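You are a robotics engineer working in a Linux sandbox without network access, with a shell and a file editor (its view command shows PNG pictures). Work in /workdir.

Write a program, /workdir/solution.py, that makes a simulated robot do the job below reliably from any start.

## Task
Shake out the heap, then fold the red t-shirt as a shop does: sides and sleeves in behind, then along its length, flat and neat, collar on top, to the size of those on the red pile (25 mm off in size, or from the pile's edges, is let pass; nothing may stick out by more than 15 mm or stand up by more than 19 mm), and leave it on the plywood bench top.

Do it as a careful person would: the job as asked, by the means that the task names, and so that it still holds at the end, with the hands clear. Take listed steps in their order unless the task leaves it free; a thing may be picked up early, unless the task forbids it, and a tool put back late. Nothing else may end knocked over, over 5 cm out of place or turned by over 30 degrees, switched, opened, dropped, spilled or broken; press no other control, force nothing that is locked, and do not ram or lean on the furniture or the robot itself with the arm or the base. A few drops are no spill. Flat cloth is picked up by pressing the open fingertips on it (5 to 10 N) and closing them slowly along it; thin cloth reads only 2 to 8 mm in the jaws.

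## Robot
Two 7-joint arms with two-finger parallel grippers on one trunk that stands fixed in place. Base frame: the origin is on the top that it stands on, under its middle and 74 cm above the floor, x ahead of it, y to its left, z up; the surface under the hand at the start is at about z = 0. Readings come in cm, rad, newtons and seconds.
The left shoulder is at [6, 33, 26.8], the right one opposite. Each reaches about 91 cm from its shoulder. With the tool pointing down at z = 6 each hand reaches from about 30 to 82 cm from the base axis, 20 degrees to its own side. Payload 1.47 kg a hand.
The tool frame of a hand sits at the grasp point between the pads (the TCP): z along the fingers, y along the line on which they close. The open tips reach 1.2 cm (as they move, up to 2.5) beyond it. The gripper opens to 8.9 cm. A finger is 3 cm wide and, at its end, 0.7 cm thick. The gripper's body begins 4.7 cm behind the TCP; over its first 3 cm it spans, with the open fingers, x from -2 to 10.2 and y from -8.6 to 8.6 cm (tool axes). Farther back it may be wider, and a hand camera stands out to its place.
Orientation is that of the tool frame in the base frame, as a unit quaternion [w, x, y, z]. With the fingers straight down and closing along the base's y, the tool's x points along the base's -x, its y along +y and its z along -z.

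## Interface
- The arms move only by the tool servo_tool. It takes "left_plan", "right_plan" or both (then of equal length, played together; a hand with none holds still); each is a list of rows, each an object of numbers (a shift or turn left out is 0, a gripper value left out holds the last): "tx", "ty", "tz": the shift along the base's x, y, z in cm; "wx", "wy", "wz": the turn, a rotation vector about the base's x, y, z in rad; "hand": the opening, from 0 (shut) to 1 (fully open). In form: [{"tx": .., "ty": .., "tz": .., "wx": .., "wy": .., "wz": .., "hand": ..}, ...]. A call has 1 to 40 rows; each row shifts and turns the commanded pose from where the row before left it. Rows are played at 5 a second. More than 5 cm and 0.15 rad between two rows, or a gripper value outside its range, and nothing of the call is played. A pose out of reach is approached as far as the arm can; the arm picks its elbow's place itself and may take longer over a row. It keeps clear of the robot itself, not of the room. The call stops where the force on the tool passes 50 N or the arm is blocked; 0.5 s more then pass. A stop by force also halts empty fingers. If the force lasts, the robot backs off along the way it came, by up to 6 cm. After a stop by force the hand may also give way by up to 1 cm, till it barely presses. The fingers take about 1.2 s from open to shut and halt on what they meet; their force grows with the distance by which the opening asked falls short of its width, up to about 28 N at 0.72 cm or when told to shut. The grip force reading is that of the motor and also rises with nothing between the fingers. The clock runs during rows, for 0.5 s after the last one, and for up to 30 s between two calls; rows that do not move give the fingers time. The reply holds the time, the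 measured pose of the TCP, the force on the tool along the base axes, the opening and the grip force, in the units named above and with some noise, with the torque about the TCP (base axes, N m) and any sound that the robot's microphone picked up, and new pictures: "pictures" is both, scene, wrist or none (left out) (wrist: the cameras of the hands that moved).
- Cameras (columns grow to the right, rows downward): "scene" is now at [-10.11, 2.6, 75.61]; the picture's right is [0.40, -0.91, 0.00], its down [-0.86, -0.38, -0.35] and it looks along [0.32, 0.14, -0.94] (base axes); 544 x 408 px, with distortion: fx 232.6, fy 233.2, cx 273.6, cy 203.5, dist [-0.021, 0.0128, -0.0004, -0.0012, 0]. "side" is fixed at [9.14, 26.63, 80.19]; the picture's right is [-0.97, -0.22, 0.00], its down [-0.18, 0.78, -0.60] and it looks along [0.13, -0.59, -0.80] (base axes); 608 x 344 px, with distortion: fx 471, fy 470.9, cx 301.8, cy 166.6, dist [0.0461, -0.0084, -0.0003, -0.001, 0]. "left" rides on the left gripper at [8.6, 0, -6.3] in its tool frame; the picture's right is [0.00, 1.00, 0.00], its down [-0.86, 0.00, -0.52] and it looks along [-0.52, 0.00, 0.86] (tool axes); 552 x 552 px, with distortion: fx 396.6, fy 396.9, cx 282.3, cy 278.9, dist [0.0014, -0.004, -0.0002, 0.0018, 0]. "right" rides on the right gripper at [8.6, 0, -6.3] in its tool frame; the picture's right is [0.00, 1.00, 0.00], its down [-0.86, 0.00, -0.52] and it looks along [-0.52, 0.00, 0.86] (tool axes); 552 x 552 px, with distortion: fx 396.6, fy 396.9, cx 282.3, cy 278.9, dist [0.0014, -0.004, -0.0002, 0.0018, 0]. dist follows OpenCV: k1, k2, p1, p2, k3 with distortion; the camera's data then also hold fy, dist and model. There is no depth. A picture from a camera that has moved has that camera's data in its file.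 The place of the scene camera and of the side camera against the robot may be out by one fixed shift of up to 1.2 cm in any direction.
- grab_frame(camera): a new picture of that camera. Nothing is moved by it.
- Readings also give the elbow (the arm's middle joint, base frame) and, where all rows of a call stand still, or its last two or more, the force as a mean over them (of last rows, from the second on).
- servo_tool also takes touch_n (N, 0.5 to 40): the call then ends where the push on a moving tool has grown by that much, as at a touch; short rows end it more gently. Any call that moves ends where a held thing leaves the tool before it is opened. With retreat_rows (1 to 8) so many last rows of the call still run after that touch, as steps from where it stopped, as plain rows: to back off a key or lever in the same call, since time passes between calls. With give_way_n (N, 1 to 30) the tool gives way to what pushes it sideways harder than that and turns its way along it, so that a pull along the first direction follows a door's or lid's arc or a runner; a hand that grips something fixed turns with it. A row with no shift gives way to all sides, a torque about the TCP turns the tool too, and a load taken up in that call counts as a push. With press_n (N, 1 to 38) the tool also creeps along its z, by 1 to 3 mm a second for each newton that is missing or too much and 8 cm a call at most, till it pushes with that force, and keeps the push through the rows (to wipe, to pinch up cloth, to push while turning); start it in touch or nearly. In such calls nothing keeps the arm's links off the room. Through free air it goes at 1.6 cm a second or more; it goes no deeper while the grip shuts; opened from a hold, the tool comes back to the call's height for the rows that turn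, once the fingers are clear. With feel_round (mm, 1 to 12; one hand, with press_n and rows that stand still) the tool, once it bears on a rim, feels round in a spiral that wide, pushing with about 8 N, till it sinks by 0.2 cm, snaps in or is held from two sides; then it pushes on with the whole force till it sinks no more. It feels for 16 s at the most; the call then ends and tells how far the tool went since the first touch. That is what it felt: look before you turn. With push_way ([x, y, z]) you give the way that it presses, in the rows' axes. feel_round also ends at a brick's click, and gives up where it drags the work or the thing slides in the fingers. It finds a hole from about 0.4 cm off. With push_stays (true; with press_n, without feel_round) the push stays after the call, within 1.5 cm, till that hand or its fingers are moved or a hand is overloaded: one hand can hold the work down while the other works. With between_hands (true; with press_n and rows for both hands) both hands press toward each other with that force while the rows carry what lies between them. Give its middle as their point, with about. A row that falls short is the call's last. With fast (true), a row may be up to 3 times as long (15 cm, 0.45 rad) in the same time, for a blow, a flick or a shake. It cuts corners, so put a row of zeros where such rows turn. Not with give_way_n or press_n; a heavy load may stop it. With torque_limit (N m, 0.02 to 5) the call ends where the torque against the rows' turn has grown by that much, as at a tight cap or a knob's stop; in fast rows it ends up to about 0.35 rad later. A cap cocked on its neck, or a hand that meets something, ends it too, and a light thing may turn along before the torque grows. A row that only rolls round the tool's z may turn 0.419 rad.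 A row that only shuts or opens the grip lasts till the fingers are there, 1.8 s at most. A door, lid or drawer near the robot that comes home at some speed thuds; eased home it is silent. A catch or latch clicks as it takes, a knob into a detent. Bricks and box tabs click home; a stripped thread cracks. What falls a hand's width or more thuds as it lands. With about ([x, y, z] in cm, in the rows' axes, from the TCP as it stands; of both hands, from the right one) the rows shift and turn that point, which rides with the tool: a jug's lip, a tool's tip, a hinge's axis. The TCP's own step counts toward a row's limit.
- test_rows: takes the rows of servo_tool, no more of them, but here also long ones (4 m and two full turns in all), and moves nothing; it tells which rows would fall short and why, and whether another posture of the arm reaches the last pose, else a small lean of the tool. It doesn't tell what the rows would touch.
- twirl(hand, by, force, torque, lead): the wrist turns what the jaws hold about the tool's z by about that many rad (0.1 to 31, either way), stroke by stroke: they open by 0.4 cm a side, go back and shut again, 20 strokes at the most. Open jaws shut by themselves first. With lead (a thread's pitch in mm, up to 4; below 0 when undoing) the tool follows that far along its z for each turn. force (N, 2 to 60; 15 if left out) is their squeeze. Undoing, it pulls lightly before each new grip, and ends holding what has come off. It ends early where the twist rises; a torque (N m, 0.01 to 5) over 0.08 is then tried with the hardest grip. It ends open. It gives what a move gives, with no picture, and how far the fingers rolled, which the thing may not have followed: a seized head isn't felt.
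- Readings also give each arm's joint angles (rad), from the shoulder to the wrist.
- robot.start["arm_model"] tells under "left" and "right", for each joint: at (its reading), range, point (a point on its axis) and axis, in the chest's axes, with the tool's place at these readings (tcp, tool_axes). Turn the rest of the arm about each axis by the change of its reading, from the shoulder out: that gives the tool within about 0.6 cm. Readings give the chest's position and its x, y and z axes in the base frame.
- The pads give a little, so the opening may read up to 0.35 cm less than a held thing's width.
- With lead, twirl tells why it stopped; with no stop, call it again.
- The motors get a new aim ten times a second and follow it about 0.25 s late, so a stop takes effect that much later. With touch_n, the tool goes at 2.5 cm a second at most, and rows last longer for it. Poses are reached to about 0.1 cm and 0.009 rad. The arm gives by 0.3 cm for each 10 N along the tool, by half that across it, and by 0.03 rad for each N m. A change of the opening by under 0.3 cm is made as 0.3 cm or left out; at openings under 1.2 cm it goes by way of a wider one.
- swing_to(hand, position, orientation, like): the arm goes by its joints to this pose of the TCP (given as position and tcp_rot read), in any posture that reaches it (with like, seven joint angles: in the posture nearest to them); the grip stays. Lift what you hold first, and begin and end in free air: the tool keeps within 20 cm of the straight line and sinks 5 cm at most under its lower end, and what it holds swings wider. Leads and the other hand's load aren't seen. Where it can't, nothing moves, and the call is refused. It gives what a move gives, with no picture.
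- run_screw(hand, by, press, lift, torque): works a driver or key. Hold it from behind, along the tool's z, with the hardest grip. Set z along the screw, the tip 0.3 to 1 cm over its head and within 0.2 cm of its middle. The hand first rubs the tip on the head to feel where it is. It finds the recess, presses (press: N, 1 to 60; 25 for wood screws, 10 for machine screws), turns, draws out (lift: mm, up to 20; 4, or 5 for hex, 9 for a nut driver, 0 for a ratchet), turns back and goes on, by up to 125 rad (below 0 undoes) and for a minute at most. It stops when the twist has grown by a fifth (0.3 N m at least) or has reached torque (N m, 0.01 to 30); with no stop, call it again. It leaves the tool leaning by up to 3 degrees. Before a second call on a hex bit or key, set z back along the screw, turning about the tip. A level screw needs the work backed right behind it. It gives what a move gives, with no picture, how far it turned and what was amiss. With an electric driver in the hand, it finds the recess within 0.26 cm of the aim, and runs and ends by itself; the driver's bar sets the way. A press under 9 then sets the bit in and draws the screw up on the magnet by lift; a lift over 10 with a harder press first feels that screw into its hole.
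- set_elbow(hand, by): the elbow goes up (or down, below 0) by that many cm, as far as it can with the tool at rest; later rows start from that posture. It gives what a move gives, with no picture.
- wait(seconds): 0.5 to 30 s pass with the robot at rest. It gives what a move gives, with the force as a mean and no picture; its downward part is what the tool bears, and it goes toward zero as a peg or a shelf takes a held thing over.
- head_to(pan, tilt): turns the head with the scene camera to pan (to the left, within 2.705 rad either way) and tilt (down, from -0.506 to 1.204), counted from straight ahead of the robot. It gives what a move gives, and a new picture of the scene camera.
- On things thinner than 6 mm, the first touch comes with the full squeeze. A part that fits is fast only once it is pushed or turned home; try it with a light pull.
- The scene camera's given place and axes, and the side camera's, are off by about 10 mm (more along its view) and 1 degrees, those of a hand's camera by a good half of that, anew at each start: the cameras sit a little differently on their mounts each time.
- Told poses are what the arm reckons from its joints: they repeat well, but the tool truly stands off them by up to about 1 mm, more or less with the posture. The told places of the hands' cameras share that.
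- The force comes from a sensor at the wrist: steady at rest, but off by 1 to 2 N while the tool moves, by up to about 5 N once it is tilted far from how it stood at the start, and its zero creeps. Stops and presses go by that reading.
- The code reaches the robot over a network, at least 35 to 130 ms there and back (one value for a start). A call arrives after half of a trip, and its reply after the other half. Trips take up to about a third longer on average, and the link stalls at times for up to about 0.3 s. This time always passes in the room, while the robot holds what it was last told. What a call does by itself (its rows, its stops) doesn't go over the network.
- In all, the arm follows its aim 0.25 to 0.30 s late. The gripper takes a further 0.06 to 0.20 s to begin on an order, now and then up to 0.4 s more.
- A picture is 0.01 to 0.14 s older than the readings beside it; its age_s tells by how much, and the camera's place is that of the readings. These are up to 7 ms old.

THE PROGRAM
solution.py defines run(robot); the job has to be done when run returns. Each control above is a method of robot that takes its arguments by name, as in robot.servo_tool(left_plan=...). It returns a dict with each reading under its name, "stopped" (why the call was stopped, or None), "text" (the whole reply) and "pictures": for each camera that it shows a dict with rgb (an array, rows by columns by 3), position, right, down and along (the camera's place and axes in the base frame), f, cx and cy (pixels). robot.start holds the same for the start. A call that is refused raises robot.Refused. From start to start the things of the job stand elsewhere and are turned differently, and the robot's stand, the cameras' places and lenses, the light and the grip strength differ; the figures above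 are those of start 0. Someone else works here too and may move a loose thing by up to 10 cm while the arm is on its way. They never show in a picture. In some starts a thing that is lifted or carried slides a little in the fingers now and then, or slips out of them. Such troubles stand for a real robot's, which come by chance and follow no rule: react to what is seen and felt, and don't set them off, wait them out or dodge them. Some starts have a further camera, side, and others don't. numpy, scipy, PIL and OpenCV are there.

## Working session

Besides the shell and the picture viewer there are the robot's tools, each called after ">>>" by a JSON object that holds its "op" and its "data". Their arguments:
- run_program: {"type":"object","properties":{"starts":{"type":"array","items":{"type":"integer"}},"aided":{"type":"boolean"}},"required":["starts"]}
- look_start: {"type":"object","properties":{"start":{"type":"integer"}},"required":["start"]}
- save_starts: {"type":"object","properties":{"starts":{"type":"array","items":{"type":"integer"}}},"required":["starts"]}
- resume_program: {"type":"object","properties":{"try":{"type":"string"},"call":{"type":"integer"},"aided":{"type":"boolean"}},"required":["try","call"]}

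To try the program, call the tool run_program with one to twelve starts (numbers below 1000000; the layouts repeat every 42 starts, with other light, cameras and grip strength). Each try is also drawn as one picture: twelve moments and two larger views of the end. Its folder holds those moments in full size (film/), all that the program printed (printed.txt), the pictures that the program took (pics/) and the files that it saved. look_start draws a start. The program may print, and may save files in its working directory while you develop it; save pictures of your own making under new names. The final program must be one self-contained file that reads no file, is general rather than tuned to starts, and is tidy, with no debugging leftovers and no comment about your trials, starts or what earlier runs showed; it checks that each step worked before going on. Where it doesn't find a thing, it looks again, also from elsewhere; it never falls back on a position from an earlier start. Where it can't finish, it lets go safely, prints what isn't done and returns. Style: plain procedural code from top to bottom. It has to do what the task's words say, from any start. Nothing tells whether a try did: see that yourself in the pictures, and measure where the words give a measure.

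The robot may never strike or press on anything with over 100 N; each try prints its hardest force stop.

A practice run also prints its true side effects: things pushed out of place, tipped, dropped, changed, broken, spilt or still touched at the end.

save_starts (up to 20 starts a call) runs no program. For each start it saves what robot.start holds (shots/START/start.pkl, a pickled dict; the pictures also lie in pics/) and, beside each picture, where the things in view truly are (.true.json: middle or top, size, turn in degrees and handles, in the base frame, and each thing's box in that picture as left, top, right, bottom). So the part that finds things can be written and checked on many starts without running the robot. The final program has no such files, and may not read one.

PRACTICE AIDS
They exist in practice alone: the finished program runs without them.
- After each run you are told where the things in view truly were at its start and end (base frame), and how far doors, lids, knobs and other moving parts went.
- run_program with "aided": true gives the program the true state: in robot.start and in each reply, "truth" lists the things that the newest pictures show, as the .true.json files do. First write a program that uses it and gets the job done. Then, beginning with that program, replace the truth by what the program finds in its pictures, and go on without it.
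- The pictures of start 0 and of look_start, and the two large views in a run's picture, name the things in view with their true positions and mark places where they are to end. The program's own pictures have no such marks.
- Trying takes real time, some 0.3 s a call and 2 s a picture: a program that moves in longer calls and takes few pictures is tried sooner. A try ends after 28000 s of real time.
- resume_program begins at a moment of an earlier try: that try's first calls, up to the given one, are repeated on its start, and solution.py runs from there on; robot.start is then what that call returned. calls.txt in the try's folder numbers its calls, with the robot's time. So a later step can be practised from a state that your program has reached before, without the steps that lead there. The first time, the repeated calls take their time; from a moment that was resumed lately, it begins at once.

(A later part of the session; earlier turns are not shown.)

```bash
cd /workdir; wc -l dev/p/*.py dev/x_full.py; cat dev/x_full.py; cat dev/mk.sh; cat dev/p/6_main.py
```

```text
   55 dev/p/0_head.py
  297 dev/p/1_arms.py
  130 dev/p/2_eyes.py
  197 dev/p/3_survey.py
  254 dev/p/4_shirt.py
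  395 dev/p/5_cloth.py
   72 dev/p/6_main.py
    1 dev/x_full.py
 1401 total
DEV['cap'] = 3300
#!/bin/bash
# dev/mk.sh tail.py  -> solution.py with the dev logging
cd /workdir; cat dev/p/0_head.py dev/devhead.py dev/p/[1-8]_*.py "$@" > solution.py


# ---------------------------------------------------------------- the job

def prepare(robot):
    """Look round, and make room for the shirt: the basket waits on the pile."""
    ROOM.update(arms=robot.start["arm_model"], tried=[], basket=None, low=np.array([-19.0, -60.0, -0.5]), high=np.array([66.0, 51.0, 200.0]),
                boxes={"trunk": np.array([[-12, -4, 0], [6, 4, 35.0]]), "neck": np.array([[-14, -4, 0], [2.5, 4, 80]])})
    for hand in sorted(HANDS, key=lambda hand: SIDE[hand] * pose(hand)[0][1]):
        swing(robot, hand, *rest_pose(hand))
    for height in (56.0, 62.0, 50.0):
        try:
            survey(robot, height)
            break
        except Mishap as mishap:
            print("Looking again:", mishap)
            log('MISHAP', mishap)  # DEV
    else:
        raise Mishap("the things on the bench were not found")
    basket, pile = ROOM["basket"], ROOM["pile"]
    if basket:
        move_basket(robot, at_height(pile["middle"], pile["top"] + 1.0), 6.5)
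        set_box("basket", basket["corners"] + (basket["foot"] - basket["home"])[:2], basket["foot"][2] + BASKET[2])
    del ROOM["boxes"]["shirt"]
    plan_work()


def fold_shirt(robot):
    """Shake the shirt out and fold it, anew if need be."""
    call(robot, 'head_to', pan=np.radians(0.4 * ROOM['middle']), tilt=0.8); DEV['pics'] = 'both'  # DEV
    for tries_left in range(11, -1, -1):
        try:
            put_down(robot)
            shoulders = shake_out(robot)
            strip = fold_sides(robot, spread(robot, shoulders), shoulders["front"])
            amiss = faults(pat_flat(robot, fold_length(robot, strip)), *np.add(ROOM["size"], 0.4), (2.2, 1.6, 15.0))
            if amiss and DEV.get('cap'): log('MISHAP', amiss); return  # DEV
            if not amiss:
                return
            raise Mishap(amiss)
        except Mishap as mishap:
            log('MISHAP', mishap)  # DEV
            if late(-600): raise  # DEV
            if NOW["clock"] > PATIENCE or not tries_left:
                raise
            print("Starting again:", mishap)


def tidy_up(robot):
    """Let go of everything, put the basket back and take the hands away."""
    put_down(robot)
    move(robot, *release(), {hand: rest_pose(hand) for hand in HANDS})
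    if ROOM["basket"] and "lifted" in ROOM["basket"]:
        ROOM["boxes"].pop("basket", None)
        set_box("shirt", solid(ROOM["shirt"]), 8.0, 1.0)
        move_basket(robot, ROOM["basket"]["home"], 3.0)
        move(robot, {hand: rest_pose(hand) for hand in HANDS})


def run(robot):
    robot = Logged(robot)  # DEV
    NOW.update(robot.start)
    try:
        prepare(robot)
        fold_shirt(robot)
        print("The t-shirt is folded.")
    except Mishap as mishap:
        print("Not done: the t-shirt is not folded as asked;", mishap)
    try:
        tidy_up(robot)
    except Mishap as mishap:
        print("Not done: the bench is not left as it was;", mishap)
```

```bash
cd /workdir; cat dev/p/5_cloth.py
```

```text
# ---------------------------------------------------------------- handling cloth

TIPS = np.array([0.0, 0.0, 2.4])   # where the fingers end, in the tool frame
AHEAD, LEFT = np.eye(3)[:2]
ALONG, SQUARE, EITHER = 1.0, 1j, -1j   # how the jaws close, against the line between the hands; EITHER is square, twisted or not


def tips(hand):
    p, R = pose(hand)
    return p + R @ TIPS


def lead(keys, jaws=None):
    """Legs of one row each that lead the fingertips of both hands through keys. jaws may be ALONG, SQUARE or EITHER.

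    A key holds a point by hand. It may hold "lean" (of the fingers), "step" (cm a row at the most) and "pause".
    """
    ways, dislikes, pauses = {hand: [tips(hand)] for hand in HANDS}, {hand: [] for hand in HANDS}, []
    for key in keys:
        count = int(max(np.linalg.norm(key[hand] - ways[hand][-1]) for hand in HANDS) / key.get("step", 7.5)) + 1
        for hand in HANDS:
            ways[hand] += list(np.linspace(ways[hand][-1], key[hand], count + 1)[1:])
        lines = flat(np.subtract(ways["left"], ways["right"]))
        for hand, line in product(HANDS, lines[-count:]):
            rating = (0.6 if "lean" in key else 0.3) * angle(FINGERS, solid(key.get("lean", 0j), -1.0)) + 40 * over(-CAMERA_SIDE[:, 2])
            if jaws == EITHER:
                rating += 0.8 * off_line(JAW_LINE, solid(jaws * line))
            elif jaws:
                rating += angle(JAW_LINE, solid(jaws * line * np.sign((flat(pose(hand)[1][:, 1]) / (jaws * lines[0])).real)))
            dislikes[hand].append(rating)
        pauses += [False] * (count - 1) + [key.get("pause", False)]
    legs = choose_poses({hand: ways[hand][1:] for hand in HANDS}, dislikes, TIPS, 120.0)
    return [dict(leg, step=14.0, pause=pause) for leg, pause in zip(legs, pauses)]


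def level(span, place, height, line=1j, **more):
    """A key with both hands level, span apart; line is the direction from the right hand to the left."""
    return dict({hand: solid(place + 0.5 * SIDE[hand] * span * line, height) for hand in HANDS}, **more)


def release(away=0j):
    """Legs that open both hands and draw them off the cloth, first in the direction away, and then uncross the arms."""
    low = [hand for hand in HANDS if tips(hand)[2] < 15]
    legs = [dict({hand: shifted(hand, solid(1.7 * away)) for hand in low}, open=dict.fromkeys(HANDS, 3.5), rows=3, step=4.0),
            dict({hand: shifted(hand, solid(3.0 * away, 4.0) - 2 * pose(hand)[1][:, 2]) for hand in low}, step=4.0)]
    for hand in low:
        if SIDE[hand] * tips(hand)[1] < -12:
            legs.append({hand: easy_pose(hand, (tips(hand)[0] - 2.0, 5.0 * SIDE[hand], 20.0)), OTHER[hand]: shifted(OTHER[hand], 18 * UP)})
    return legs


def look_down(robot, near, first=()):
    """Two pictures from above of the bench round near. The legs first are played beforehand."""
    eyes, dislikes = {}, {}
    for hand in HANDS:
        y = SIDE[hand] * np.clip(SIDE[hand] * near.imag + 16.0, 5.0, 52.0)
        eyes[hand] = [np.array([np.clip(near.real - 1.5, 34.0, 42.0), y, 68.0])]
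        gaze = np.array([near.real, 0.8 * y + 0.2 * near.imag, 0.0]) - eyes[hand][0]
        dislikes[hand] = [6 * angle(GAZE, gaze) + 1.2 * angle(CAMERA_SIDE * [1, 1, 0], AHEAD)]
    return list(move(robot, *first, *choose_poses(eyes, dislikes, LENS), pictures="wrist").values())


def look_at(robot, hand, eye, target, first=()):
    """One hand's picture from eye of the bench round target. The legs first are played beforehand."""
    other = next((leg[OTHER[hand]] for leg in first[::-1] if OTHER[hand] in leg), pose(OTHER[hand]))
    station = options_at(hand, eye, 2 * angle(GAZE, solid(target) - eye) + 0.3 * off_line(JAW_LINE, LEFT), LENS, 300)
    pick = easiest_way(hand, [station], [posture(OTHER[hand], *other)[0]], 3.0)[0]
    return [move(robot, *first, {hand: (station["p"][pick], station["R"][pick])}, pictures="wrist")[hand]]


def find_shirt(robot, near, away=0j):
    """Let go of the shirt and look at it, round near at first and then from elsewhere, until most of its rim is seen."""
    pictures, shirt = look_down(robot, near, release(away)), None
    for place in (28 + 1j * ROOM["middle"], 45 + 1j * (ROOM["middle"] + 30), 45 + 1j * (ROOM["middle"] - 30), None):
        shirt = shirt_in(pictures)
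        if place is None or shirt and shirt["seen"] > 0.8:
            break
        pictures += look_down(robot, shirt["places"].mean() if shirt and len(pictures) == 2 else place)
    if not shirt:
        raise Mishap("the shirt was not seen")
    ROOM["shirt"] = shirt["places"]
    return shirt


def pinch_poses(grips, cameras=0j):
    """Poses for grips, and how awkward they are. grips gives, by hand, a place and the direction in which the jaws close.

    cameras is the side on which the hands' cameras should be, if that matters.
    """
    upright = 0.6 * angle(FINGERS, -UP) + 2000 * abs(JAW_LINE[:, 2]) + 200 * over(-0.3 - CAMERA_SIDE[:, 2]) + 150 * over(-CAMERA_SIDE @ solid(cameras))
    ways = {hand: [solid(place, 0.7)] for hand, (place, _) in grips.items()}
    dislikes = {hand: [upright + 1.5 * off_line(JAW_LINE, solid(jaws))] for hand, (_, jaws) in grips.items()}
    poses = {hand: (p + 1.5 * np.clip(4 * R[2, 0], -1, 1) * R[:, 0], R) for hand, (p, R) in choose_poses(ways, dislikes, TIPS)[0].items()}
    costs, balls, _ = zip(*[strain(hand, *poses[hand]) for hand in grips])
    skew = sum(off_line(poses[hand][1][:, 1], solid(jaws)) + 0.3 * angle(poses[hand][1][:, 2], -UP) for hand, (_, jaws) in grips.items())
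    return poses, sum(costs) + 0.03 * skew + (3 * into_each_other(*balls) if len(grips) == 2 else 0)


def pinch(robot, grips, opening=4.5, cameras=0j, clear=6.0):
    """Pick up cloth from the bench. The hands come in clear above it."""
    poses = pinch_poses(grips, cameras)[0]
    move(robot, dict({hand: (p + clear * UP, R) for hand, (p, R) in poses.items()}, open=dict.fromkeys(grips, opening)),
         dict({hand: (p + 2.5 * UP, R) for hand, (p, R) in poses.items()}, step=4.0), dict(poses, step=2.0))
    if any(np.linalg.norm(pose(hand)[0] - p) > 1.5 for hand, (p, _) in poses.items()):
        raise Mishap("a hand did not get down to the shirt")
    move(robot, {"rows": 2}, {"open": dict.fromkeys(grips, 0.0)}, {}, press_n=7.0, push_way=[0, 0, -1])
    for _ in range(2):
        slack = [hand for hand in grips if NOW[hand + "_grasp_force"] < 14.0]
        if slack:
            move(robot, *[{"open": dict.fromkeys(slack, width)} for width in (0.8, 0.0)], {}, press_n=7.0, push_way=[0, 0, -1])
    if not all(map(holds, grips)):
        raise Mishap("the fingers did not catch the shirt")


def take_trailing(robot, hand, eye, target, first, grip_on):
    """Play the legs first, look from eye at the part of the shirt that trails on the bench, and pinch it where grip_on says.

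    Where that is out of the hand's reach, the other hand draws it nearer by lifting the shirt.
    """
    for tries_left in range(4, -1, -1):
        shirt, first = shirt_in(look_at(robot, hand, eye, target, first)), []
        if not shirt:
            eye, target = eye + 4 * UP, 0.6 * target + 0.4 * flat(tips(OTHER[hand]))
            continue
        grips = {hand: grip_on(shirt)}
        log('  trailing', np.round(grips[hand][0]), pinch_poses(grips)[1].round(1))  # DEV
        if pinch_poses(grips)[1] > 3.0 and tries_left > 2:
            first = [{OTHER[hand]: shifted(OTHER[hand], 8 * UP), "step": 3.0}]
            continue
        try:
            pinch(robot, grips)
            log_grip(hand)  # DEV
            return
        except Mishap as mishap:
            print("Trying again:", mishap)
            first = [{"open": {hand: 3.5}, "rows": 3}, {hand: shifted(hand, 9 * UP), "step": 4.5}]
    raise Mishap("the shirt's end was not caught")


def carry(robot, keys, jaws):
    """Lead the shirt through keys; at each pause and at the end, check that both hands still hold it."""
    legs = lead(keys, jaws)
    ends = [k + 1 for k, leg in enumerate(legs) if leg["pause"] or leg is legs[-1]]
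    for first, end in zip([0] + ends, ends):
        move(robot, *legs[first:end], pictures=DEV.get('pics', 'none'))
        if not all(map(holds, HANDS)):
            raise Mishap("the shirt slipped out of a hand")


def hands_apart():
    return np.linalg.norm(tips("left") - tips("right"))


def draw_taut(robot, most, pull):
    """Move the hands apart, by most at the most, until the shirt pulls harder by pull newtons. Gives how far apart they are then."""
    move(robot, dict({hand: shifted(hand, most / 2 * SIDE[hand] * LEFT) for hand in HANDS}, step=0.5), touch_n=pull)
    log('  length', round(hands_apart(), 1), [NOW[h + '_wrist_force'][1] for h in HANDS])  # DEV
    return hands_apart()


def shake(robot, span, place, height, jaws, first=()):
    """Shake the shirt in both hands, span apart. Then bring it gently to a place and height, and draw it taut there."""
    jerks = [level(span - by, 39.0 + 1j * place.imag, max(height + 5.0, 62.0) - drop, step=step)
             for by, drop, step in ((2, 0, 7.5), (7, 10, 14), (1, 0, 14), (7, 10, 14), (2, 0, 14))]
    carry(robot, [*first, *jerks, level(span - 2.0, place, height, step=3.5)], jaws)
    draw_taut(robot, min(14.0, 84.0 - span), 4.5)


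def lay(robot, jaws, end, last=1.7):
    """Lay the shirt, from where it hangs, forth or back as far as end. There the hands sink to the height last."""
    span, (x, y, z) = hands_apart(), (tips("left") + tips("right")) / 2
    stops = [(0.0, x + 1.5 * np.sign(end - x), z - 5.0), (0.5, end, max(z - 2.0 - abs(end - x), 4.0)), (2.5, end, last)]
    carry(robot, [level(span - slack, ahead + 1j * y, height) for slack, ahead, height in stops], jaws)
    return end - 24.0 + 1j * y


def put_down(robot):
    """Bring down whatever hangs from the hands, so that it can be let go."""
    if any(holds(hand) and tips(hand)[2] > 25 for hand in HANDS):
        place = {hand: 40.0 + 1j * (ROOM["middle"] + 20.0 * SIDE[hand]) for hand in HANDS}
        move(robot, *lead([{hand: solid(place[hand], 14.0 if holds(hand) else 40.0) for hand in HANDS}]))


# ---------------------------------------------------------------- shaking out

def pick_up(robot, corners):
    """Take that one of the corners which is thinnest, not lately tried and easy for a hand to get at. Gives that hand."""
    choices = []
    for (tip, inward), hand in product(corners, HANDS):
        bulk = (abs(ROOM["shirt"] - tip) < 7.0).sum() / 16 + sum(over(60 - 5 * abs(tip - tried)) for tried in ROOM["tried"])
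        point = solid(tip + 3.0 * inward, 3.0)
        cost = strain(hand, *easy_pose(hand, point))[0] + 0.2 * over(25 - point[0])
        choices.append((bulk + 10 * cost + 0.2 * np.linalg.norm(point - shoulder_of(hand)), hand, tip, inward))
    _, hand, tip, inward = min(choices, key=lambda choice: choice[0])
    ROOM["tried"].append(tip)
    pinch(robot, {hand: across_edge(tip, inward)}, 6.0, clear=10.0)
    log_grip(hand)  # DEV
    return hand


def take_lowest(robot, holder):
    """Let the shirt hang from one hand, trail its lowest end onto the bench and take that with the other hand.

    Gives about how much cloth there is between the hands.
    """
    hand, side = OTHER[holder], SIDE[holder]
    start = (25.0 if ROOM["open_ahead"] else 27.0) + 1j * between(-17.0 * side, ROOM["free"], 16.0)
    end = min(56.0, ROOM["lay_end"] - 1.5) + 1j * between(start.imag + 42.0 * side, ROOM["free"], 6.0)
    travel = end - start
    way = [solid(0.5 * (flat(tips(holder)) + start), max(45.0, tips(holder)[2]))] + [solid(start, z) for z in (88.0, 81.0, 86.0, 82.0)]
    way += [solid(start + 0.7 * travel, 82.0 - 0.62 * abs(travel)), solid(end, 81.0 - abs(travel))]
    aside = solid(45.0 + 1j * (start.imag - 34.0 * side), 40.0)
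    first = [{"open": {hand: 3.5}, "rows": 3 if holds(hand) else 1}] + lead([{holder: point, hand: aside} for point in way])
    near = start + 10 * travel / abs(travel)
    take_trailing(robot, hand, solid(near + 8.0 - 9j * side, 54.0), near + 4.0, first, lambda shirt: across_edge(*corner_of(shirt, -travel)))
    return abs(end - flat(tips(hand))) + tips(holder)[2]


def shake_by_ends(robot, holder):
    """Get the hanging shirt into the hands by two ends that are far apart, shake it and lay it down. Gives how it lies then."""
    y, span = between(0.0, ROOM["free"], 44.0), np.clip(take_lowest(robot, holder) - 16.0, 43.0, 60.0)
    move(robot, *lead([level(span, 40.0 + 1j * y, 60.0), level(span + 16.0, 40.0 + 1j * y, 60.0, step=99.0)], EITHER)[:-1])
    span = draw_taut(robot, min(39.0, 80.0 - span), 2.5)
    shake(robot, span, NEAR + 1j * y, np.clip(112.0 - 0.9 * span, 48.0, 61.0), EITHER)
    middle = lay(robot, EITHER, ROOM["lay_end"])
    ROOM["tried"] = [flat(tips(hand)) for hand in HANDS]
    return find_shirt(robot, middle)


def shake_out(robot):
    """Shake the shirt out until it lies with its shoulders open and within reach. Gives what is read of them.

    That is how it falls when it is held by a sleeve's tip and the hem's corner opposite.
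    """
    shirt = find_shirt(robot, ROOM["shirt"].mean())
    for shaken in range(8):
        shoulders = read_shoulders(shirt)
        if shoulders:
            crossed = over(2.0 - (shoulders["grips"]["left"][0] - shoulders["grips"]["right"][0]).imag)
            log('  shoulders', np.round([g[0] for g in shoulders['grips'].values()]), pinch_poses(shoulders["grips"], shoulders["cameras"])[1].round(1), crossed.round(1))  # DEV
            if pinch_poses(shoulders["grips"], shoulders["cameras"])[1] + 0.2 * crossed < 9.0:
                return shoulders
        if late(0): break  # DEV
        log('  area', round(shirt['area']))  # DEV
        if shaken and shirt["area"] > 1250:
            holder = pick_up(robot, [sleeve_tip(shirt)])
        else:
            holder = OTHER[pick_up(robot, [corner_of(shirt, way) for way in np.exp(1j * np.radians(range(0, 360, 20)))])]
            take_lowest(robot, OTHER[holder])
        shirt = shake_by_ends(robot, holder)
    raise Mishap("the shoulders were not found")


# ---------------------------------------------------------------- spreading

def lay_spread(robot):
    """Lay the shirt, which hangs by one side, across the bench. Gives where its near side is to fold."""
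    held = tips(ROOM["collar"])[1]
    return read_spread(find_shirt(robot, lay(robot, SQUARE, ROOM["lay_end"])), held)


def spread(robot, shoulders):
    """Shake the shirt by its shoulders, change one hand to the hem's corner below the other, and lay the shirt across the bench.

    The same face is up as before. Gives where the near side is to fold.
    """
    hand, side = OTHER[ROOM["collar"]], SIDE[ROOM["collar"]]
    y = between(-12.0 * side, ROOM["free"], 18.0)
    hem = np.clip(6.0 + np.sqrt(over(81.0 ** 2 - (55.0 + side * y) ** 2)), 39.0, min(ROOM["lay_end"] - 4.5, 55.0)) + 1j * y   # its corner within reach
    trailing = min(hem.real - NEAREST, 28.0)
    pinch(robot, shoulders["grips"], cameras=shoulders["cameras"])
    shake(robot, max(hands_apart(), 38.0), hem, 65.0, ALONG)
    lay(robot, ALONG, hem.real - trailing, 62.0 - trailing)
    take_trailing(robot, hand, solid(hem - 5.0, 42.0), hem - 3.0 + 15j * side, [{"open": {hand: 3.5}, "rows": 3}],
                  lambda shirt: across_edge(*corner_of(shirt, 1.0 + 0.8j * side)))
    shake(robot, 58.0, NEAREST + 1j * ROOM["middle"], 58.0, SQUARE)
    return lay_spread(robot)


def lift_by_fold(robot, fold, x, height):
    """Pinch both ends of the near side's fold, lift the shirt, shake it and let it hang at x from that height."""
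    collar, across = ROOM["collar"], 1j * np.exp(1j * np.angle(fold["shoulder"] - fold["hem"]))
    pinch(robot, {collar: (fold["shoulder"], across), OTHER[collar]: (fold["hem"], across)})
    span, y = hands_apart(), 1j * ROOM["middle"]
    shake(robot, span + 2.5, x + y, height, SQUARE, [level(span + 0.5, 35.0 + y, 25.0)])


# ---------------------------------------------------------------- folding

def lay_strip(robot, fold):
    """Lift the shirt, front up, by its near fold, and lay it forth and back, so that both sides and sleeves go beneath."""
    far = min(ROOM["lay_end"] - 1.0, 57.0) + 1j * ROOM["middle"]
    lift_by_fold(robot, fold, far.real - 22.0, 59.0)
    span, widths = hands_apart(), {hand: ROOM["size"][1] - 0.4 - TAPER * (hand != ROOM["collar"]) for hand in HANDS}
    keys = [level(span, far - 22.0, 52.0)]
    for back, up in ((0.0, 1.0), (0.35, 0.75), (0.65, 0.47), (0.93, 0.12), (1.0, 0.0)):
        apart = span - 2.0 * back ** 3
        points = {hand: solid(far + 0.5j * SIDE[hand] * apart - back * (width + 0.3), 1.7 + up * (width - 1.7)) for hand, width in widths.items()}
        keys.append(dict(points, lean=0.6 * back, step=4.0) if back else dict(points, step=5.0, pause=True))
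    carry(robot, keys, SQUARE)
    return measure(find_shirt(robot, far - 14.0, -1.0))


def fold_sides(robot, fold, front):
    """Turn the spread shirt over until it lies smooth and front up, and fold it into a neat strip. Gives that strip.

    front is above 0 while what was seen so far speaks for the front being up.
    """
    for _ in range(6):
        front += fold["front"]
        log('  front', round(float(front), 1), true_front_up())  # DEV
        if front > 0 and abs(fold["shoulder"] - fold["hem"]) > 57.0:
            strip = lay_strip(robot, fold)
            if strip["collar"] > 0.8:
                front = min(front, 0.5) + 2 * (strip["rib"] - 1.4)
            amiss = faults(strip, LENGTH - 1.0, ROOM["size"][1] - 0.9, (2.1, 2.4, 20.0)) if front > 0 else "its back is up"
            if not amiss:
                return strip
            print("Folding the sides again:", amiss)
            log('MISHAP', amiss)  # DEV
            near = strip["middle"] + 1j * SIDE[ROOM["collar"]] * strip["along"] * (strip["width"] / 2 - 2.5)
            fold = {"shoulder": near + strip["along"] * (strip["length"] / 2 - 6.0), "hem": near - strip["along"] * (strip["length"] / 2 - 2.5)}
        if late(1200): break  # DEV
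        lift_by_fold(robot, fold, NEAREST, 50.0)
        fold, front = lay_spread(robot), -np.clip(front, -1.0, 1.0)
    raise Mishap("the sides did not fold in neatly")


def edge_grips(strip, fold, near):
    """Grips on both long edges of the strip, level with fold; near is the hand on the robot's side."""
    outward, half = -1j * SIDE[ROOM["collar"]] * strip["along"], strip["width"] / 2
    rim, grips = (strip["rim"] - fold) / outward, {}
    for hand, way in ((near, -1), (OTHER[near], 1)):
        edge = min((way * rim.real[abs(rim.imag) < 1.5]).max(initial=half - 2.0), half + 2.0)
        grips[hand] = fold + way * outward * (edge - 2.2), strip["along"]
    return grips


def fold_across(robot, strip, length, stops):
    """Pinch both edges of the strip, length from its collar's end, and lead them through stops. Gives how it lies then.

    A stop tells how far toward the hem the hands go, and how high.
    """
    along, travel = strip["along"], stops[-1][0]
    fold = strip["middle"] + along * (strip["length"] / 2 - length)
    near = min(HANDS, key=lambda hand: sum(pinch_poses(edge_grips(strip, fold - by * along, hand), 1.0)[1] for by in (0.0, travel)) + 9*(abs(travel)<3)*(SIDE[hand]*fold.imag<0))
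    log('  length fold', near, np.round(fold, 1), round(travel, 1), [[pinch_poses(edge_grips(strip, fold - by * along, hand), 1.0)[1].round(1).item() for by in (0.0, travel)] for hand in HANDS])  # DEV
    pinch(robot, edge_grips(strip, fold, near), 3.6, cameras=1.0)
    line, fold = flat(tips("left") - tips("right")), flat(tips("left") + tips("right")) / 2
    carry(robot, [level(abs(line) + 1.0, fold - by * along, z, line / abs(line), lean=0.6 * along * (z < 5), step=4.8) for by, z in stops], SQUARE)
    return measure(find_shirt(robot, fold - (travel - length / 2) * along, -0.6 * along))


def fold_length(robot, strip):
    """Turn the hem under. Then lift the strip where it is to fold, and draw that fold on, so that the hem's half rolls in beneath."""
    side, length, tucked = SIDE[ROOM["collar"]], ROOM["size"][0] - 0.8, strip["length"] - TUCK
    stops = [(-0.35 * TUCK, 0.75 * TUCK), *[(-TUCK - 2.0, TUCK + 3.0)] * 3, (-2.0, 4.0), (1.0, 2.4)]
    strip = fold_across(robot, strip, tucked, stops)
    if abs(strip["length"] - tucked - 1.0) > 4.5:
        raise Mishap("the hem did not turn under")
    fold = (strip["middle"] + strip["along"] * (strip["length"] / 2 - length)).imag
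    travel = side * (fold - between(fold - side * 2 * (strip["length"] - length), ROOM["last"], 0.0))
    return fold_across(robot, strip, length, [(3.0, 10.0), (travel - 24.0, 18.0), (travel - 19.0, 19.5), (travel - 4.0, 4.5), (travel, 2.4)])


def look_at_relief(robot, hand, folded):
    """The relief of the folded shirt, from four pictures by one hand's camera."""
    eye = solid(folded["middle"] + 6j * SIDE[hand], 48.0)
    p, R = choose_pose(hand, eye, 6 * angle(GAZE, -UP) + 1.2 * off_line(JAW_LINE, solid(folded["along"])), LENS)
    move(robot, {hand: (p, R), OTHER[hand]: rest_pose(OTHER[hand]), "open": {hand: 0.0}})
    shifts = np.array([[0, 0, 0], [5, 3, 0], [0, 9, 0], [5, 12, 0]]) * [1, -SIDE[hand], 1]
    return relief([move(robot, {hand: (p + shift, R)}, {}, pictures="wrist")[hand] for shift in shifts], folded)


def pat_flat(robot, folded):
    """Pat the folded shirt down wherever it stands highest, and measure it again."""
    hand = HANDS[int(folded["middle"].imag < 0)]
    for rounds_left in (3, 2, 1, 0):
        places, heights = look_at_relief(robot, hand, folded)
        usual, top = np.percentile(heights, [50, 99])
        log('  relief', np.percentile(heights, [10, 25, 50, 75, 90, 99, 100]))  # DEV
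        if top < min(usual + 1.4, 3.6) or not rounds_left:
            break
        bumps, legs = [], []
        while len(bumps) < 8 and heights.max() > min(usual + 0.8, 3.0):
            bumps.append(places[heights.argmax()])
            heights = heights * (abs(places - bumps[-1]) > 4.0)
        log('  pats', np.round(bumps))  # DEV
        for bump in sorted(bumps, key=lambda bump: np.angle((bump - folded["middle"]) / -folded["along"])):
            p, R = pinch_poses({hand: (bump, folded["along"])})[0][hand]
            legs += [{hand: (p + 5.5 * UP, R), "open": {hand: 2.5}}, {hand: (p - 0.2 * UP, R), "step": 3.0}, {}, {hand: (p + 5.5 * UP, R), "step": 6.0}]
        move(robot, *legs)
    return dict(measure(find_shirt(robot, folded["middle"])), bump=top - usual)
```

```bash
cd /workdir; cat dev/p/0_head.py dev/p/1_arms.py
```

```text
"""Shake out the red t-shirt and fold it to the size of the shirts on the red pile.

Lengths are in cm, places in the base frame.
"""
from itertools import product

import cv2
import numpy as np
from scipy.spatial.transform import Rotation

HANDS = ("left", "right")
SIDE = {"left": 1, "right": -1}
OTHER = {"left": "right", "right": "left"}
UP = np.array([0.0, 0.0, 1.0])
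FULL_OPENING = 8.88
BASKET = np.array([30.0, 23.0, 8.5])   # its length, width and height
LENGTH = 68.7    # of the t-shirt
NEAREST = 22.0   # how close to the trunk the hands can hold it up
NEAR = 26.0      # how close to the trunk they can pinch it
TAPER = 4.8      # how much narrower the hem is folded than the shoulders, so that it stays hidden
TUCK = 13.0      # how much of the hem is turned under before the last fold
PATIENCE = 900   # seconds after which the work is not begun anew

NOW = {}    # the robot's latest readings
ROOM = {}   # what is known of the bench and the things on it


class Mishap(Exception):
    """A step did not work; the text says how."""


def unit(v):
    return v / (np.linalg.norm(v, axis=-1, keepdims=True) + 1e-9)


def dot(a, b):
    return (a * b).sum(-1)


def over(v):
    return np.maximum(v, 0.0)


def angle(a, b):
    return np.degrees(np.arccos(np.clip(dot(unit(np.asarray(a, float)), unit(np.asarray(b, float))), -1, 1)))


def between(value, limits, margin):
    """The value nearest to the given one that keeps a margin from both limits, or else their middle."""
    return float(np.clip(value, min(limits[0] + margin, np.mean(limits)), max(limits[1] - margin, np.mean(limits))))


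def at_height(p, z):
    return np.array([p[0], p[1], z], float)


# ---------------------------------------------------------------- choosing poses

def tool_axes(yaw, tilt, roll):
    """The fingers lean by tilt toward the heading yaw; at roll 0 the camera is on that side."""
    angles = np.stack(np.broadcast_arrays(yaw, 180.0 - tilt, roll + 180.0), -1).reshape(-1, 3)
    return Rotation.from_euler("ZYZ", angles, degrees=True).as_matrix()


AXES = np.concatenate([tool_axes(np.arange(0, 360, 10), 0, 0),
                       tool_axes(*np.meshgrid(np.arange(0, 360, 15), np.r_[20, 13:105:13], np.arange(0, 360, 30)))])
CAMERA_SIDE, JAW_LINE, FINGERS = AXES[:, :, 0], AXES[:, :, 1], AXES[:, :, 2]
HAND_BALLS = np.array([[0, 0, -24.6], [0, 0, -18], [0, 0, -12], [-6, 0, -11], [10, 0, -8], [0, 5.3, -6], [0, -5.3, -6], [0, 0, -0.5]])
BALL_RADII = np.array([7.0, 7.5, 9.5, 7.5, 6.5, 6.0, 5.5, 5.0, 5.0, 3.0, 3.5, 3.3, 3.3, 1.5])


def shoulder_of(hand):
    return np.array([6.0, 33.0 * SIDE[hand], 26.8])


def arm_balls(hand, elbow, wrist, p, R):
    """The middles of balls that cover an arm, from the shoulder to the fingers."""
    upper = [shoulder_of(hand) + t * (elbow - shoulder_of(hand)) for t in (0.3, 0.65, 1)]
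    lower = [elbow + t * (wrist - elbow) for t in (0.35, 0.7, 1)]
    return np.concatenate([np.stack(upper + lower, -2), p[..., None, :] + HAND_BALLS @ np.swapaxes(R, -1, -2)], -2)


def into_walls(balls):
    radii = BALL_RADII[:, None]
    return (over(ROOM["low"] + radii - balls) + over(balls + radii - ROOM["high"])).max((-1, -2))


def into_things(balls):
    return sum(over(BALL_RADII - np.linalg.norm(over(low - balls) + over(balls - high), axis=-1))[..., 3:].max(-1)
               for low, high in ROOM["boxes"].values())


def into_each_other(balls, others):
    squares = dot(balls, balls)[..., None] - 2 * balls @ np.swapaxes(others, -1, -2) + dot(others, others)[..., None, :]
    gaps = np.sqrt(over(squares)) - BALL_RADII[:, None] - BALL_RADII
    return over(2.0 - gaps.min((-1, -2)))


def posture(hand, p, R):
    """For tool poses, with the elbow up: the arm's balls, the span from shoulder to wrist and the joint angles."""
    upper_arm, forearm = 29.77, 35.12
    along = R[..., 2]
    reach = p - 24.65 * along - shoulder_of(hand)
    fore, offset = unit(p - shoulder_of(hand)) - 0.5 * UP, 0.0
    for _ in range(8):
        offset = unit(offset + 2.0 * unit(fore - dot(fore, along)[..., None] * along))
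        wrist = reach - 7.6 * offset
        span = np.linalg.norm(wrist, axis=-1)
        out = unit(wrist * [1, 1, 0])
        s = np.clip(span, 8.0, upper_arm + forearm - 0.04)
        rise = np.arcsin(wrist[..., 2] / span) + np.arccos((upper_arm ** 2 + s * s - forearm ** 2) / (2 * upper_arm * s))
        pitch = rise - np.arccos((s * s - upper_arm ** 2 - forearm ** 2) / (2 * upper_arm * forearm)) - 0.2225
        fore = np.cos(pitch)[..., None] * out + np.sin(pitch)[..., None] * UP
    elbow = upper_arm * (np.cos(rise)[..., None] * out + np.sin(rise)[..., None] * UP)
    hinge, across = np.cross(along, offset), np.cross(out, UP)
    sense = -SIDE[hand]
    joints = np.stack([sense * np.arctan2(out[..., 1], out[..., 0]), 1.3935 - rise, 0 * rise, rise - pitch + 0.1775,
                       sense * np.arctan2(dot(np.cross(across, hinge), fore), dot(across, hinge)),
                       np.arccos(np.clip(dot(fore, along), -1, 1)),
                       sense * np.arctan2(dot(np.cross(offset, R[..., 0]), along), dot(offset, R[..., 0]))], -1)
    return arm_balls(hand, shoulder_of(hand) + elbow, shoulder_of(hand) + wrist, p, R), span, joints


def strain(hand, p, R):
    """How far tool poses go beyond the arm's easy range or into the room and its things; with their balls and joint angles."""
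    balls, span, joints = posture(hand, p, R)
    cost = 4 * into_walls(balls) + into_things(balls) + 0.1 * over(span - 57.0) + 2 * over(span - 62.5) + over(21.0 - span)
    elbow = balls[..., 2, :2]
    cost += 0.3 * over(-3.0 - elbow[..., 0]) + (over(ROOM["low"][:2] + 15.0 - elbow) + over(elbow + 14.0 - ROOM["high"][:2])).sum(-1)
    cost += 0.2 * over(24.0 - np.linalg.norm((balls[..., 5, :] - shoulder_of(hand))[..., :2], axis=-1))
    cost += 10 * (over(abs(joints[..., [0, 4, 6]]) - [2.2, 2.0, 2.5]).sum(-1) + over(abs(joints[..., 5] - 1.45) - 0.9))
    return cost, balls, joints


def options_at(hand, point, dislike, offset, count):
    """The best poses that bring the tool's point offset to point. dislike rates each of AXES, in degrees."""
    allowed = dislike < dislike.min() + 90
    R = AXES[allowed]
    p = np.asarray(point, float) - R @ np.asarray(offset, float)
    cost, balls, joints = strain(hand, p, R)
    cost = dislike[allowed] + 25 * cost + 3 * abs(joints[:, 6])
    best = np.argsort(cost)[:count]
    return {"p": p[best], "R": R[best], "cost": cost[best], "balls": balls[best], "joints": joints[best]}


def easiest_way(hand, stations, others, effort):
    """Which of the options to take at each station, for little strain and little joint travel, clear of the other arm."""
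    before, total, links = posture(hand, *pose(hand))[2][None], np.zeros(1), []
    before[0, 6] = NOW[hand + "_joint angles"][6]
    for station, other in zip(stations, others):
        joints = station["joints"]
        costs = total + effort * (dot(joints, joints)[:, None] - 2 * joints @ before.T + dot(before, before))
        links.append(costs.argmin(1))
        before, total = joints, costs.min(1) + station["cost"] + (0 if other is None else 25 * into_each_other(station["balls"], other))
    picks = [total.argmin()]
    for link in links[:0:-1]:
        picks.insert(0, link[picks[0]])
    return picks


def choose_poses(ways, dislikes, offset=(0, 0, 0), effort=3.0):
    """Legs that lead a point of each tool through the points of its way. dislikes holds, by hand, a rating for each point."""
    stations = {hand: [options_at(hand, *at, offset, 300) for at in zip(ways[hand], dislikes[hand])] for hand in ways}
    count = len(next(iter(ways.values())))
    balls = {hand: [None if hand in ways else posture(hand, *pose(hand))[0]] * count for hand in HANDS}
    legs = [{} for _ in range(count)]
    for hand in (list(ways) * 2)[:2 * len(ways) - 1]:
        for k, pick in enumerate(easiest_way(hand, stations[hand], balls[OTHER[hand]], effort)):
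            legs[k][hand], balls[hand][k] = (stations[hand][k]["p"][pick], stations[hand][k]["R"][pick]), stations[hand][k]["balls"][pick]
    return legs


def choose_pose(hand, point, dislike, offset=(0, 0, 0)):
    station = options_at(hand, point, dislike, offset, 100)
    pick = easiest_way(hand, [station], [None], 3.0)[0]
    return station["p"][pick], station["R"][pick]


def off_line(directions, line):
    return 90 - abs(90 - angle(directions, line))


def easy_pose(hand, point):
    """A pose with the fingers as far down as is easy and the camera on the side away from the shoulder."""
    out = unit((np.asarray(point) - shoulder_of(hand)) * [1, 1, 0])
    return choose_pose(hand, point, 0.5 * angle(FINGERS, -UP) + off_line(JAW_LINE, np.cross(out, UP)))


def rest_pose(hand):
    return easy_pose(hand, (43.0, 31.0 * SIDE[hand], 34.0))


# ---------------------------------------------------------------- moving

DETOURS = np.array([[0, 0, 0], [6, 0, 0], [13, 0, 0], [-7, 0, 0], [0, 0, 10], [4, 10, 0], [4, -10, 0]], float)


def call(robot, control, **arguments):
    try:
        NOW.update(getattr(robot, control)(**arguments))
    except robot.Refused as refusal:
        raise Mishap(f"{control} was refused: {refusal}")


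def pose(hand):
    w, x, y, z = NOW[hand + "_tcp_rot"]
    return np.array(NOW[hand + "_position"], float), Rotation.from_quat([x, y, z, w]).as_matrix()


def shifted(hand, by):
    p, R = pose(hand)
    return p + by, R


def holds(hand):
    return 0.1 < NOW[hand + "_grip_width"] < 2.5 and NOW[hand + "_grasp_force"] > 0.8


def turn_about(axis, angles):
    K = np.cross(np.eye(3), axis)
    return np.eye(3) + np.sin(angles)[..., None, None] * K + (1 - np.cos(angles))[..., None, None] * (K @ K)


def chain(hand, joints):
    """For rows of joint angles: the tool's pose, and a point on each joint's axis and that axis."""
    model = ROOM["arms"][hand]
    R, t = np.eye(3), np.zeros((len(joints), 3)) + NOW["chest position"]
    points, axes = [], []
    for point, axis, change in zip(np.array(model["point"]), unit(np.array(model["axis"])), (joints - model["at"]).T):
        points.append(t + R @ point)
        R = R @ turn_about(axis, change)
        axes.append(R @ axis)
        t = points[-1] - R @ point
    return t + R @ np.array(model["tcp"]), R @ np.transpose(model["tool_axes"]), np.stack(points, 1), np.stack(axes, 1)


def rehearse(hand, joints, p, R):
    """Follow paths as the arm's servo does. Gives, along each, the joint angles, the balls and the shortfall."""
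    joints = np.tile(joints, (len(p), 1))
    low, high = np.transpose(ROOM["arms"][hand]["range"])
    trace = []
    for k in range(p.shape[1]):
        for _ in range(2):
            tcp, axes_now, points, axes = chain(hand, joints)
            error = np.c_[p[:, k] - tcp, 15 * np.cross(axes_now, R[:, k], axis=1).sum(-1)]
            J = np.concatenate([np.cross(axes, tcp[:, None] - points), 30 * axes], -1)
            step = J @ np.linalg.solve(J.swapaxes(1, 2) @ J + np.eye(6), error[..., None])
            joints = np.clip(joints + np.clip(step[..., 0], -0.4, 0.4), low + 0.1, high - 0.03)
        trace.append((joints, arm_balls(hand, points[:, 3], points[:, 5], p[:, k], R[:, k]), np.linalg.norm(error, axis=1)))
    return [np.stack(item, 1) for item in zip(*trace)]


def route(start, goal, detour, long_way, n):
    """n + 1 poses from start to goal, bent aside by detour, the tool rolling the short or the long way round."""
    t = np.linspace(0, 1, n + 1)
    p = start[0] + np.outer(t, goal[0] - start[0]) + np.outer(4 * t * (1 - t), detour)
    fingers = start[1][:, 2], goal[1][:, 2]
    leaning = turn_about(unit(np.cross(*fingers)), t * np.radians(angle(*fingers))) @ start[1]
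    rest = leaning[-1].T @ goal[1]
    roll = np.arctan2(rest[1, 0], rest[0, 0])
    return p, leaning @ turn_about(UP, t * (roll - long_way * np.copysign(2 * np.pi, roll)))


def row_count(way, step):
    p, R = way
    turn = np.sqrt(((R[1:] - R[:-1]) ** 2).sum((1, 2)) / 2).max() * (len(p) - 1)
    return int(np.ceil(max(np.linalg.norm(np.diff(p, axis=0), axis=1).max() * (len(p) - 1) / step, turn / 0.33, 0.01) - 1e-6))


def plan_leg(at, joints, leg):
    """The rows of one leg for both hands, as far as they keep off the walls, and whether that is all the way.

    at and joints, the state before the leg, are brought up to date.
    """
    goal = {hand: leg.get(hand, at[hand]) for hand in HANDS}
    ways, traces, costs = {}, {}, {}
    for hand in HANDS:
        free = hand in leg and "step" not in leg
        rolls = (0, 1) if dot(at[hand][1][:, 0], goal[hand][1][:, 0]) < 0.5 else (0,)
        ways[hand] = [(detour, long_way) for detour in DETOURS[:None if free else 1] for long_way in rolls]
    n = 1 + max(row_count(route(at[hand], goal[hand], *ways[hand][-1], 12), 7.0) for hand in HANDS)
    for hand in HANDS:
        p, R = map(np.array, zip(*[route(at[hand], goal[hand], *way, n) for way in ways[hand]]))
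        traces[hand] = _, balls, short = rehearse(hand, joints[hand], p[:, 1:], R[:, 1:])
        trouble = 6 * into_walls(balls) + into_things(balls) + over(short - 1.0) + 0.3 * over(-6.0 - balls[..., 2, 0])
        costs[hand] = trouble.sum(1) + [0.06 * np.linalg.norm(detour) + long_way for detour, long_way in ways[hand]]
    clash = into_each_other(traces["left"][1][:, None], traces["right"][1][None]).sum(-1)
    total = costs["left"][:, None] + costs["right"] + clash
    best = dict(zip(HANDS, np.unravel_index(total.argmin(), total.shape)))
    n = max([leg.get("rows", 1)] + [row_count(route(at[hand], goal[hand], *ways[hand][best[hand]], 12), leg.get("step", 9.0)) for hand in HANDS])
    rows, clear = {}, n
    for hand in HANDS:
        depth = into_walls(traces[hand][1][best[hand]])
        log_plan(hand, depth, traces[hand][2][best[hand]], traces[hand][1][best[hand]], clash[best['left'], best['right']], ways[hand][best[hand]])  # DEV
        for k in np.flatnonzero((depth[1:] > 0.5) & (np.diff(depth) > 0.05)):
            clear = min(clear, k * n // len(depth))
        if clear < n: log('  ROOMLESS', _sys._getframe(2).f_code.co_name, _sys._getframe(3).f_code.co_name, hand, np.round(at[hand][0]), np.round(goal[hand][0]), depth.round(1), np.round(traces[hand][1][best[hand]][:, 2, 0]), into_walls(posture(hand, *goal[hand])[0]).round(1))  # DEV
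        p, R = route(at[hand], goal[hand], *ways[hand][best[hand]], n)
        steps = np.c_[np.diff(p, axis=0), Rotation.from_matrix(R[1:] @ R[:-1].swapaxes(1, 2)).as_rotvec()]
        rows[hand] = [dict(zip(("tx", "ty", "tz", "wx", "wy", "wz"), step)) for step in steps.tolist()]
        if hand in leg.get("open", {}):
            rows[hand][0]["hand"] = float(leg["open"][hand] / FULL_OPENING)
        at[hand], joints[hand] = goal[hand], traces[hand][0][best[hand], -1]
    return {hand: rows[hand][:clear] for hand in HANDS}, bool(clear == n)


def swing(robot, hand, p, R):
    """Swing an arm to a pose, into the posture with the elbow up and the wrist unwound."""
    x, y, z, w = Rotation.from_matrix(R).as_quat().tolist()
    call(robot, "swing_to", hand=hand, position=p.tolist(), orientation=[w, x, y, z], like=posture(hand, p, R)[2].tolist())


def raise_elbows(robot, slack):
    """Unwind the arms, and bring back up each elbow that has strayed by more than slack."""
    for hand in HANDS:
        if abs(NOW[hand + "_joint angles"][2]) > 1.1 and pose(hand)[0][2] > 20 and not holds(hand):
            swing(robot, hand, *pose(hand))
        sag = posture(hand, *pose(hand))[0][2] - NOW[hand + "_elbow"]
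        if np.linalg.norm(sag) > slack and sag[2] > 0.13 * slack:
            call(robot, "set_elbow", hand=hand, by=max(float(sag[2]), 1.0))


def play(robot, plans, pictures, options):
    count = max(map(len, plans.values()))
    for first in range(0, count, 40):
        part = {hand + "_plan": rows[first:first + 40] for hand, rows in plans.items()}
        fast = any(np.linalg.norm([row["tx"], row["ty"], row["tz"]]) > 4.99
                   or np.linalg.norm([row["wx"], row["wy"], row["wz"]]) > 0.149 for rows in part.values() for row in rows)
        call(robot, "servo_tool", **part, **options, fast=fast, pictures=pictures if first + 40 >= count else "none")
        if NOW["stopped"] and not ("touch_n" in options and "as much as was asked" in NOW["stopped"]):
            raise Mishap("a move " + NOW["stopped"].split(";")[0])


def move(robot, *legs, pictures="none", **options):
    """Play legs one after the other and return the new pictures.

    A leg holds a pose under each moving hand's name. It may hold "open" (the opening, by hand), "rows" (their least
    number) and "step" (cm a row; such a leg is kept straight).
    """
    moving = [hand for hand in HANDS if any(hand in leg or hand in leg.get("open", {}) for leg in legs)]
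    for slack in (11.0, 2.0, 2.0, 2.0):
        raise_elbows(robot, slack)
        at = {hand: pose(hand) for hand in HANDS}
        joints = {hand: np.array(NOW[hand + "_joint angles"]) for hand in HANDS}
        plans, clear = {hand: [] for hand in moving}, True
        while legs and clear:
            rows, clear = plan_leg(at, joints, legs[0])
            plans, legs = {hand: plans[hand] + rows[hand] for hand in moving}, legs[clear:]
        play(robot, plans, pictures if clear else "none", options)
        if clear or plans[moving[0]] and NOW["stopped"]:
            return {name: dict(picture, name=name, readings=dict(NOW, pictures=None)) for name, picture in NOW["pictures"].items()}
    raise Mishap("an arm has no room")
```

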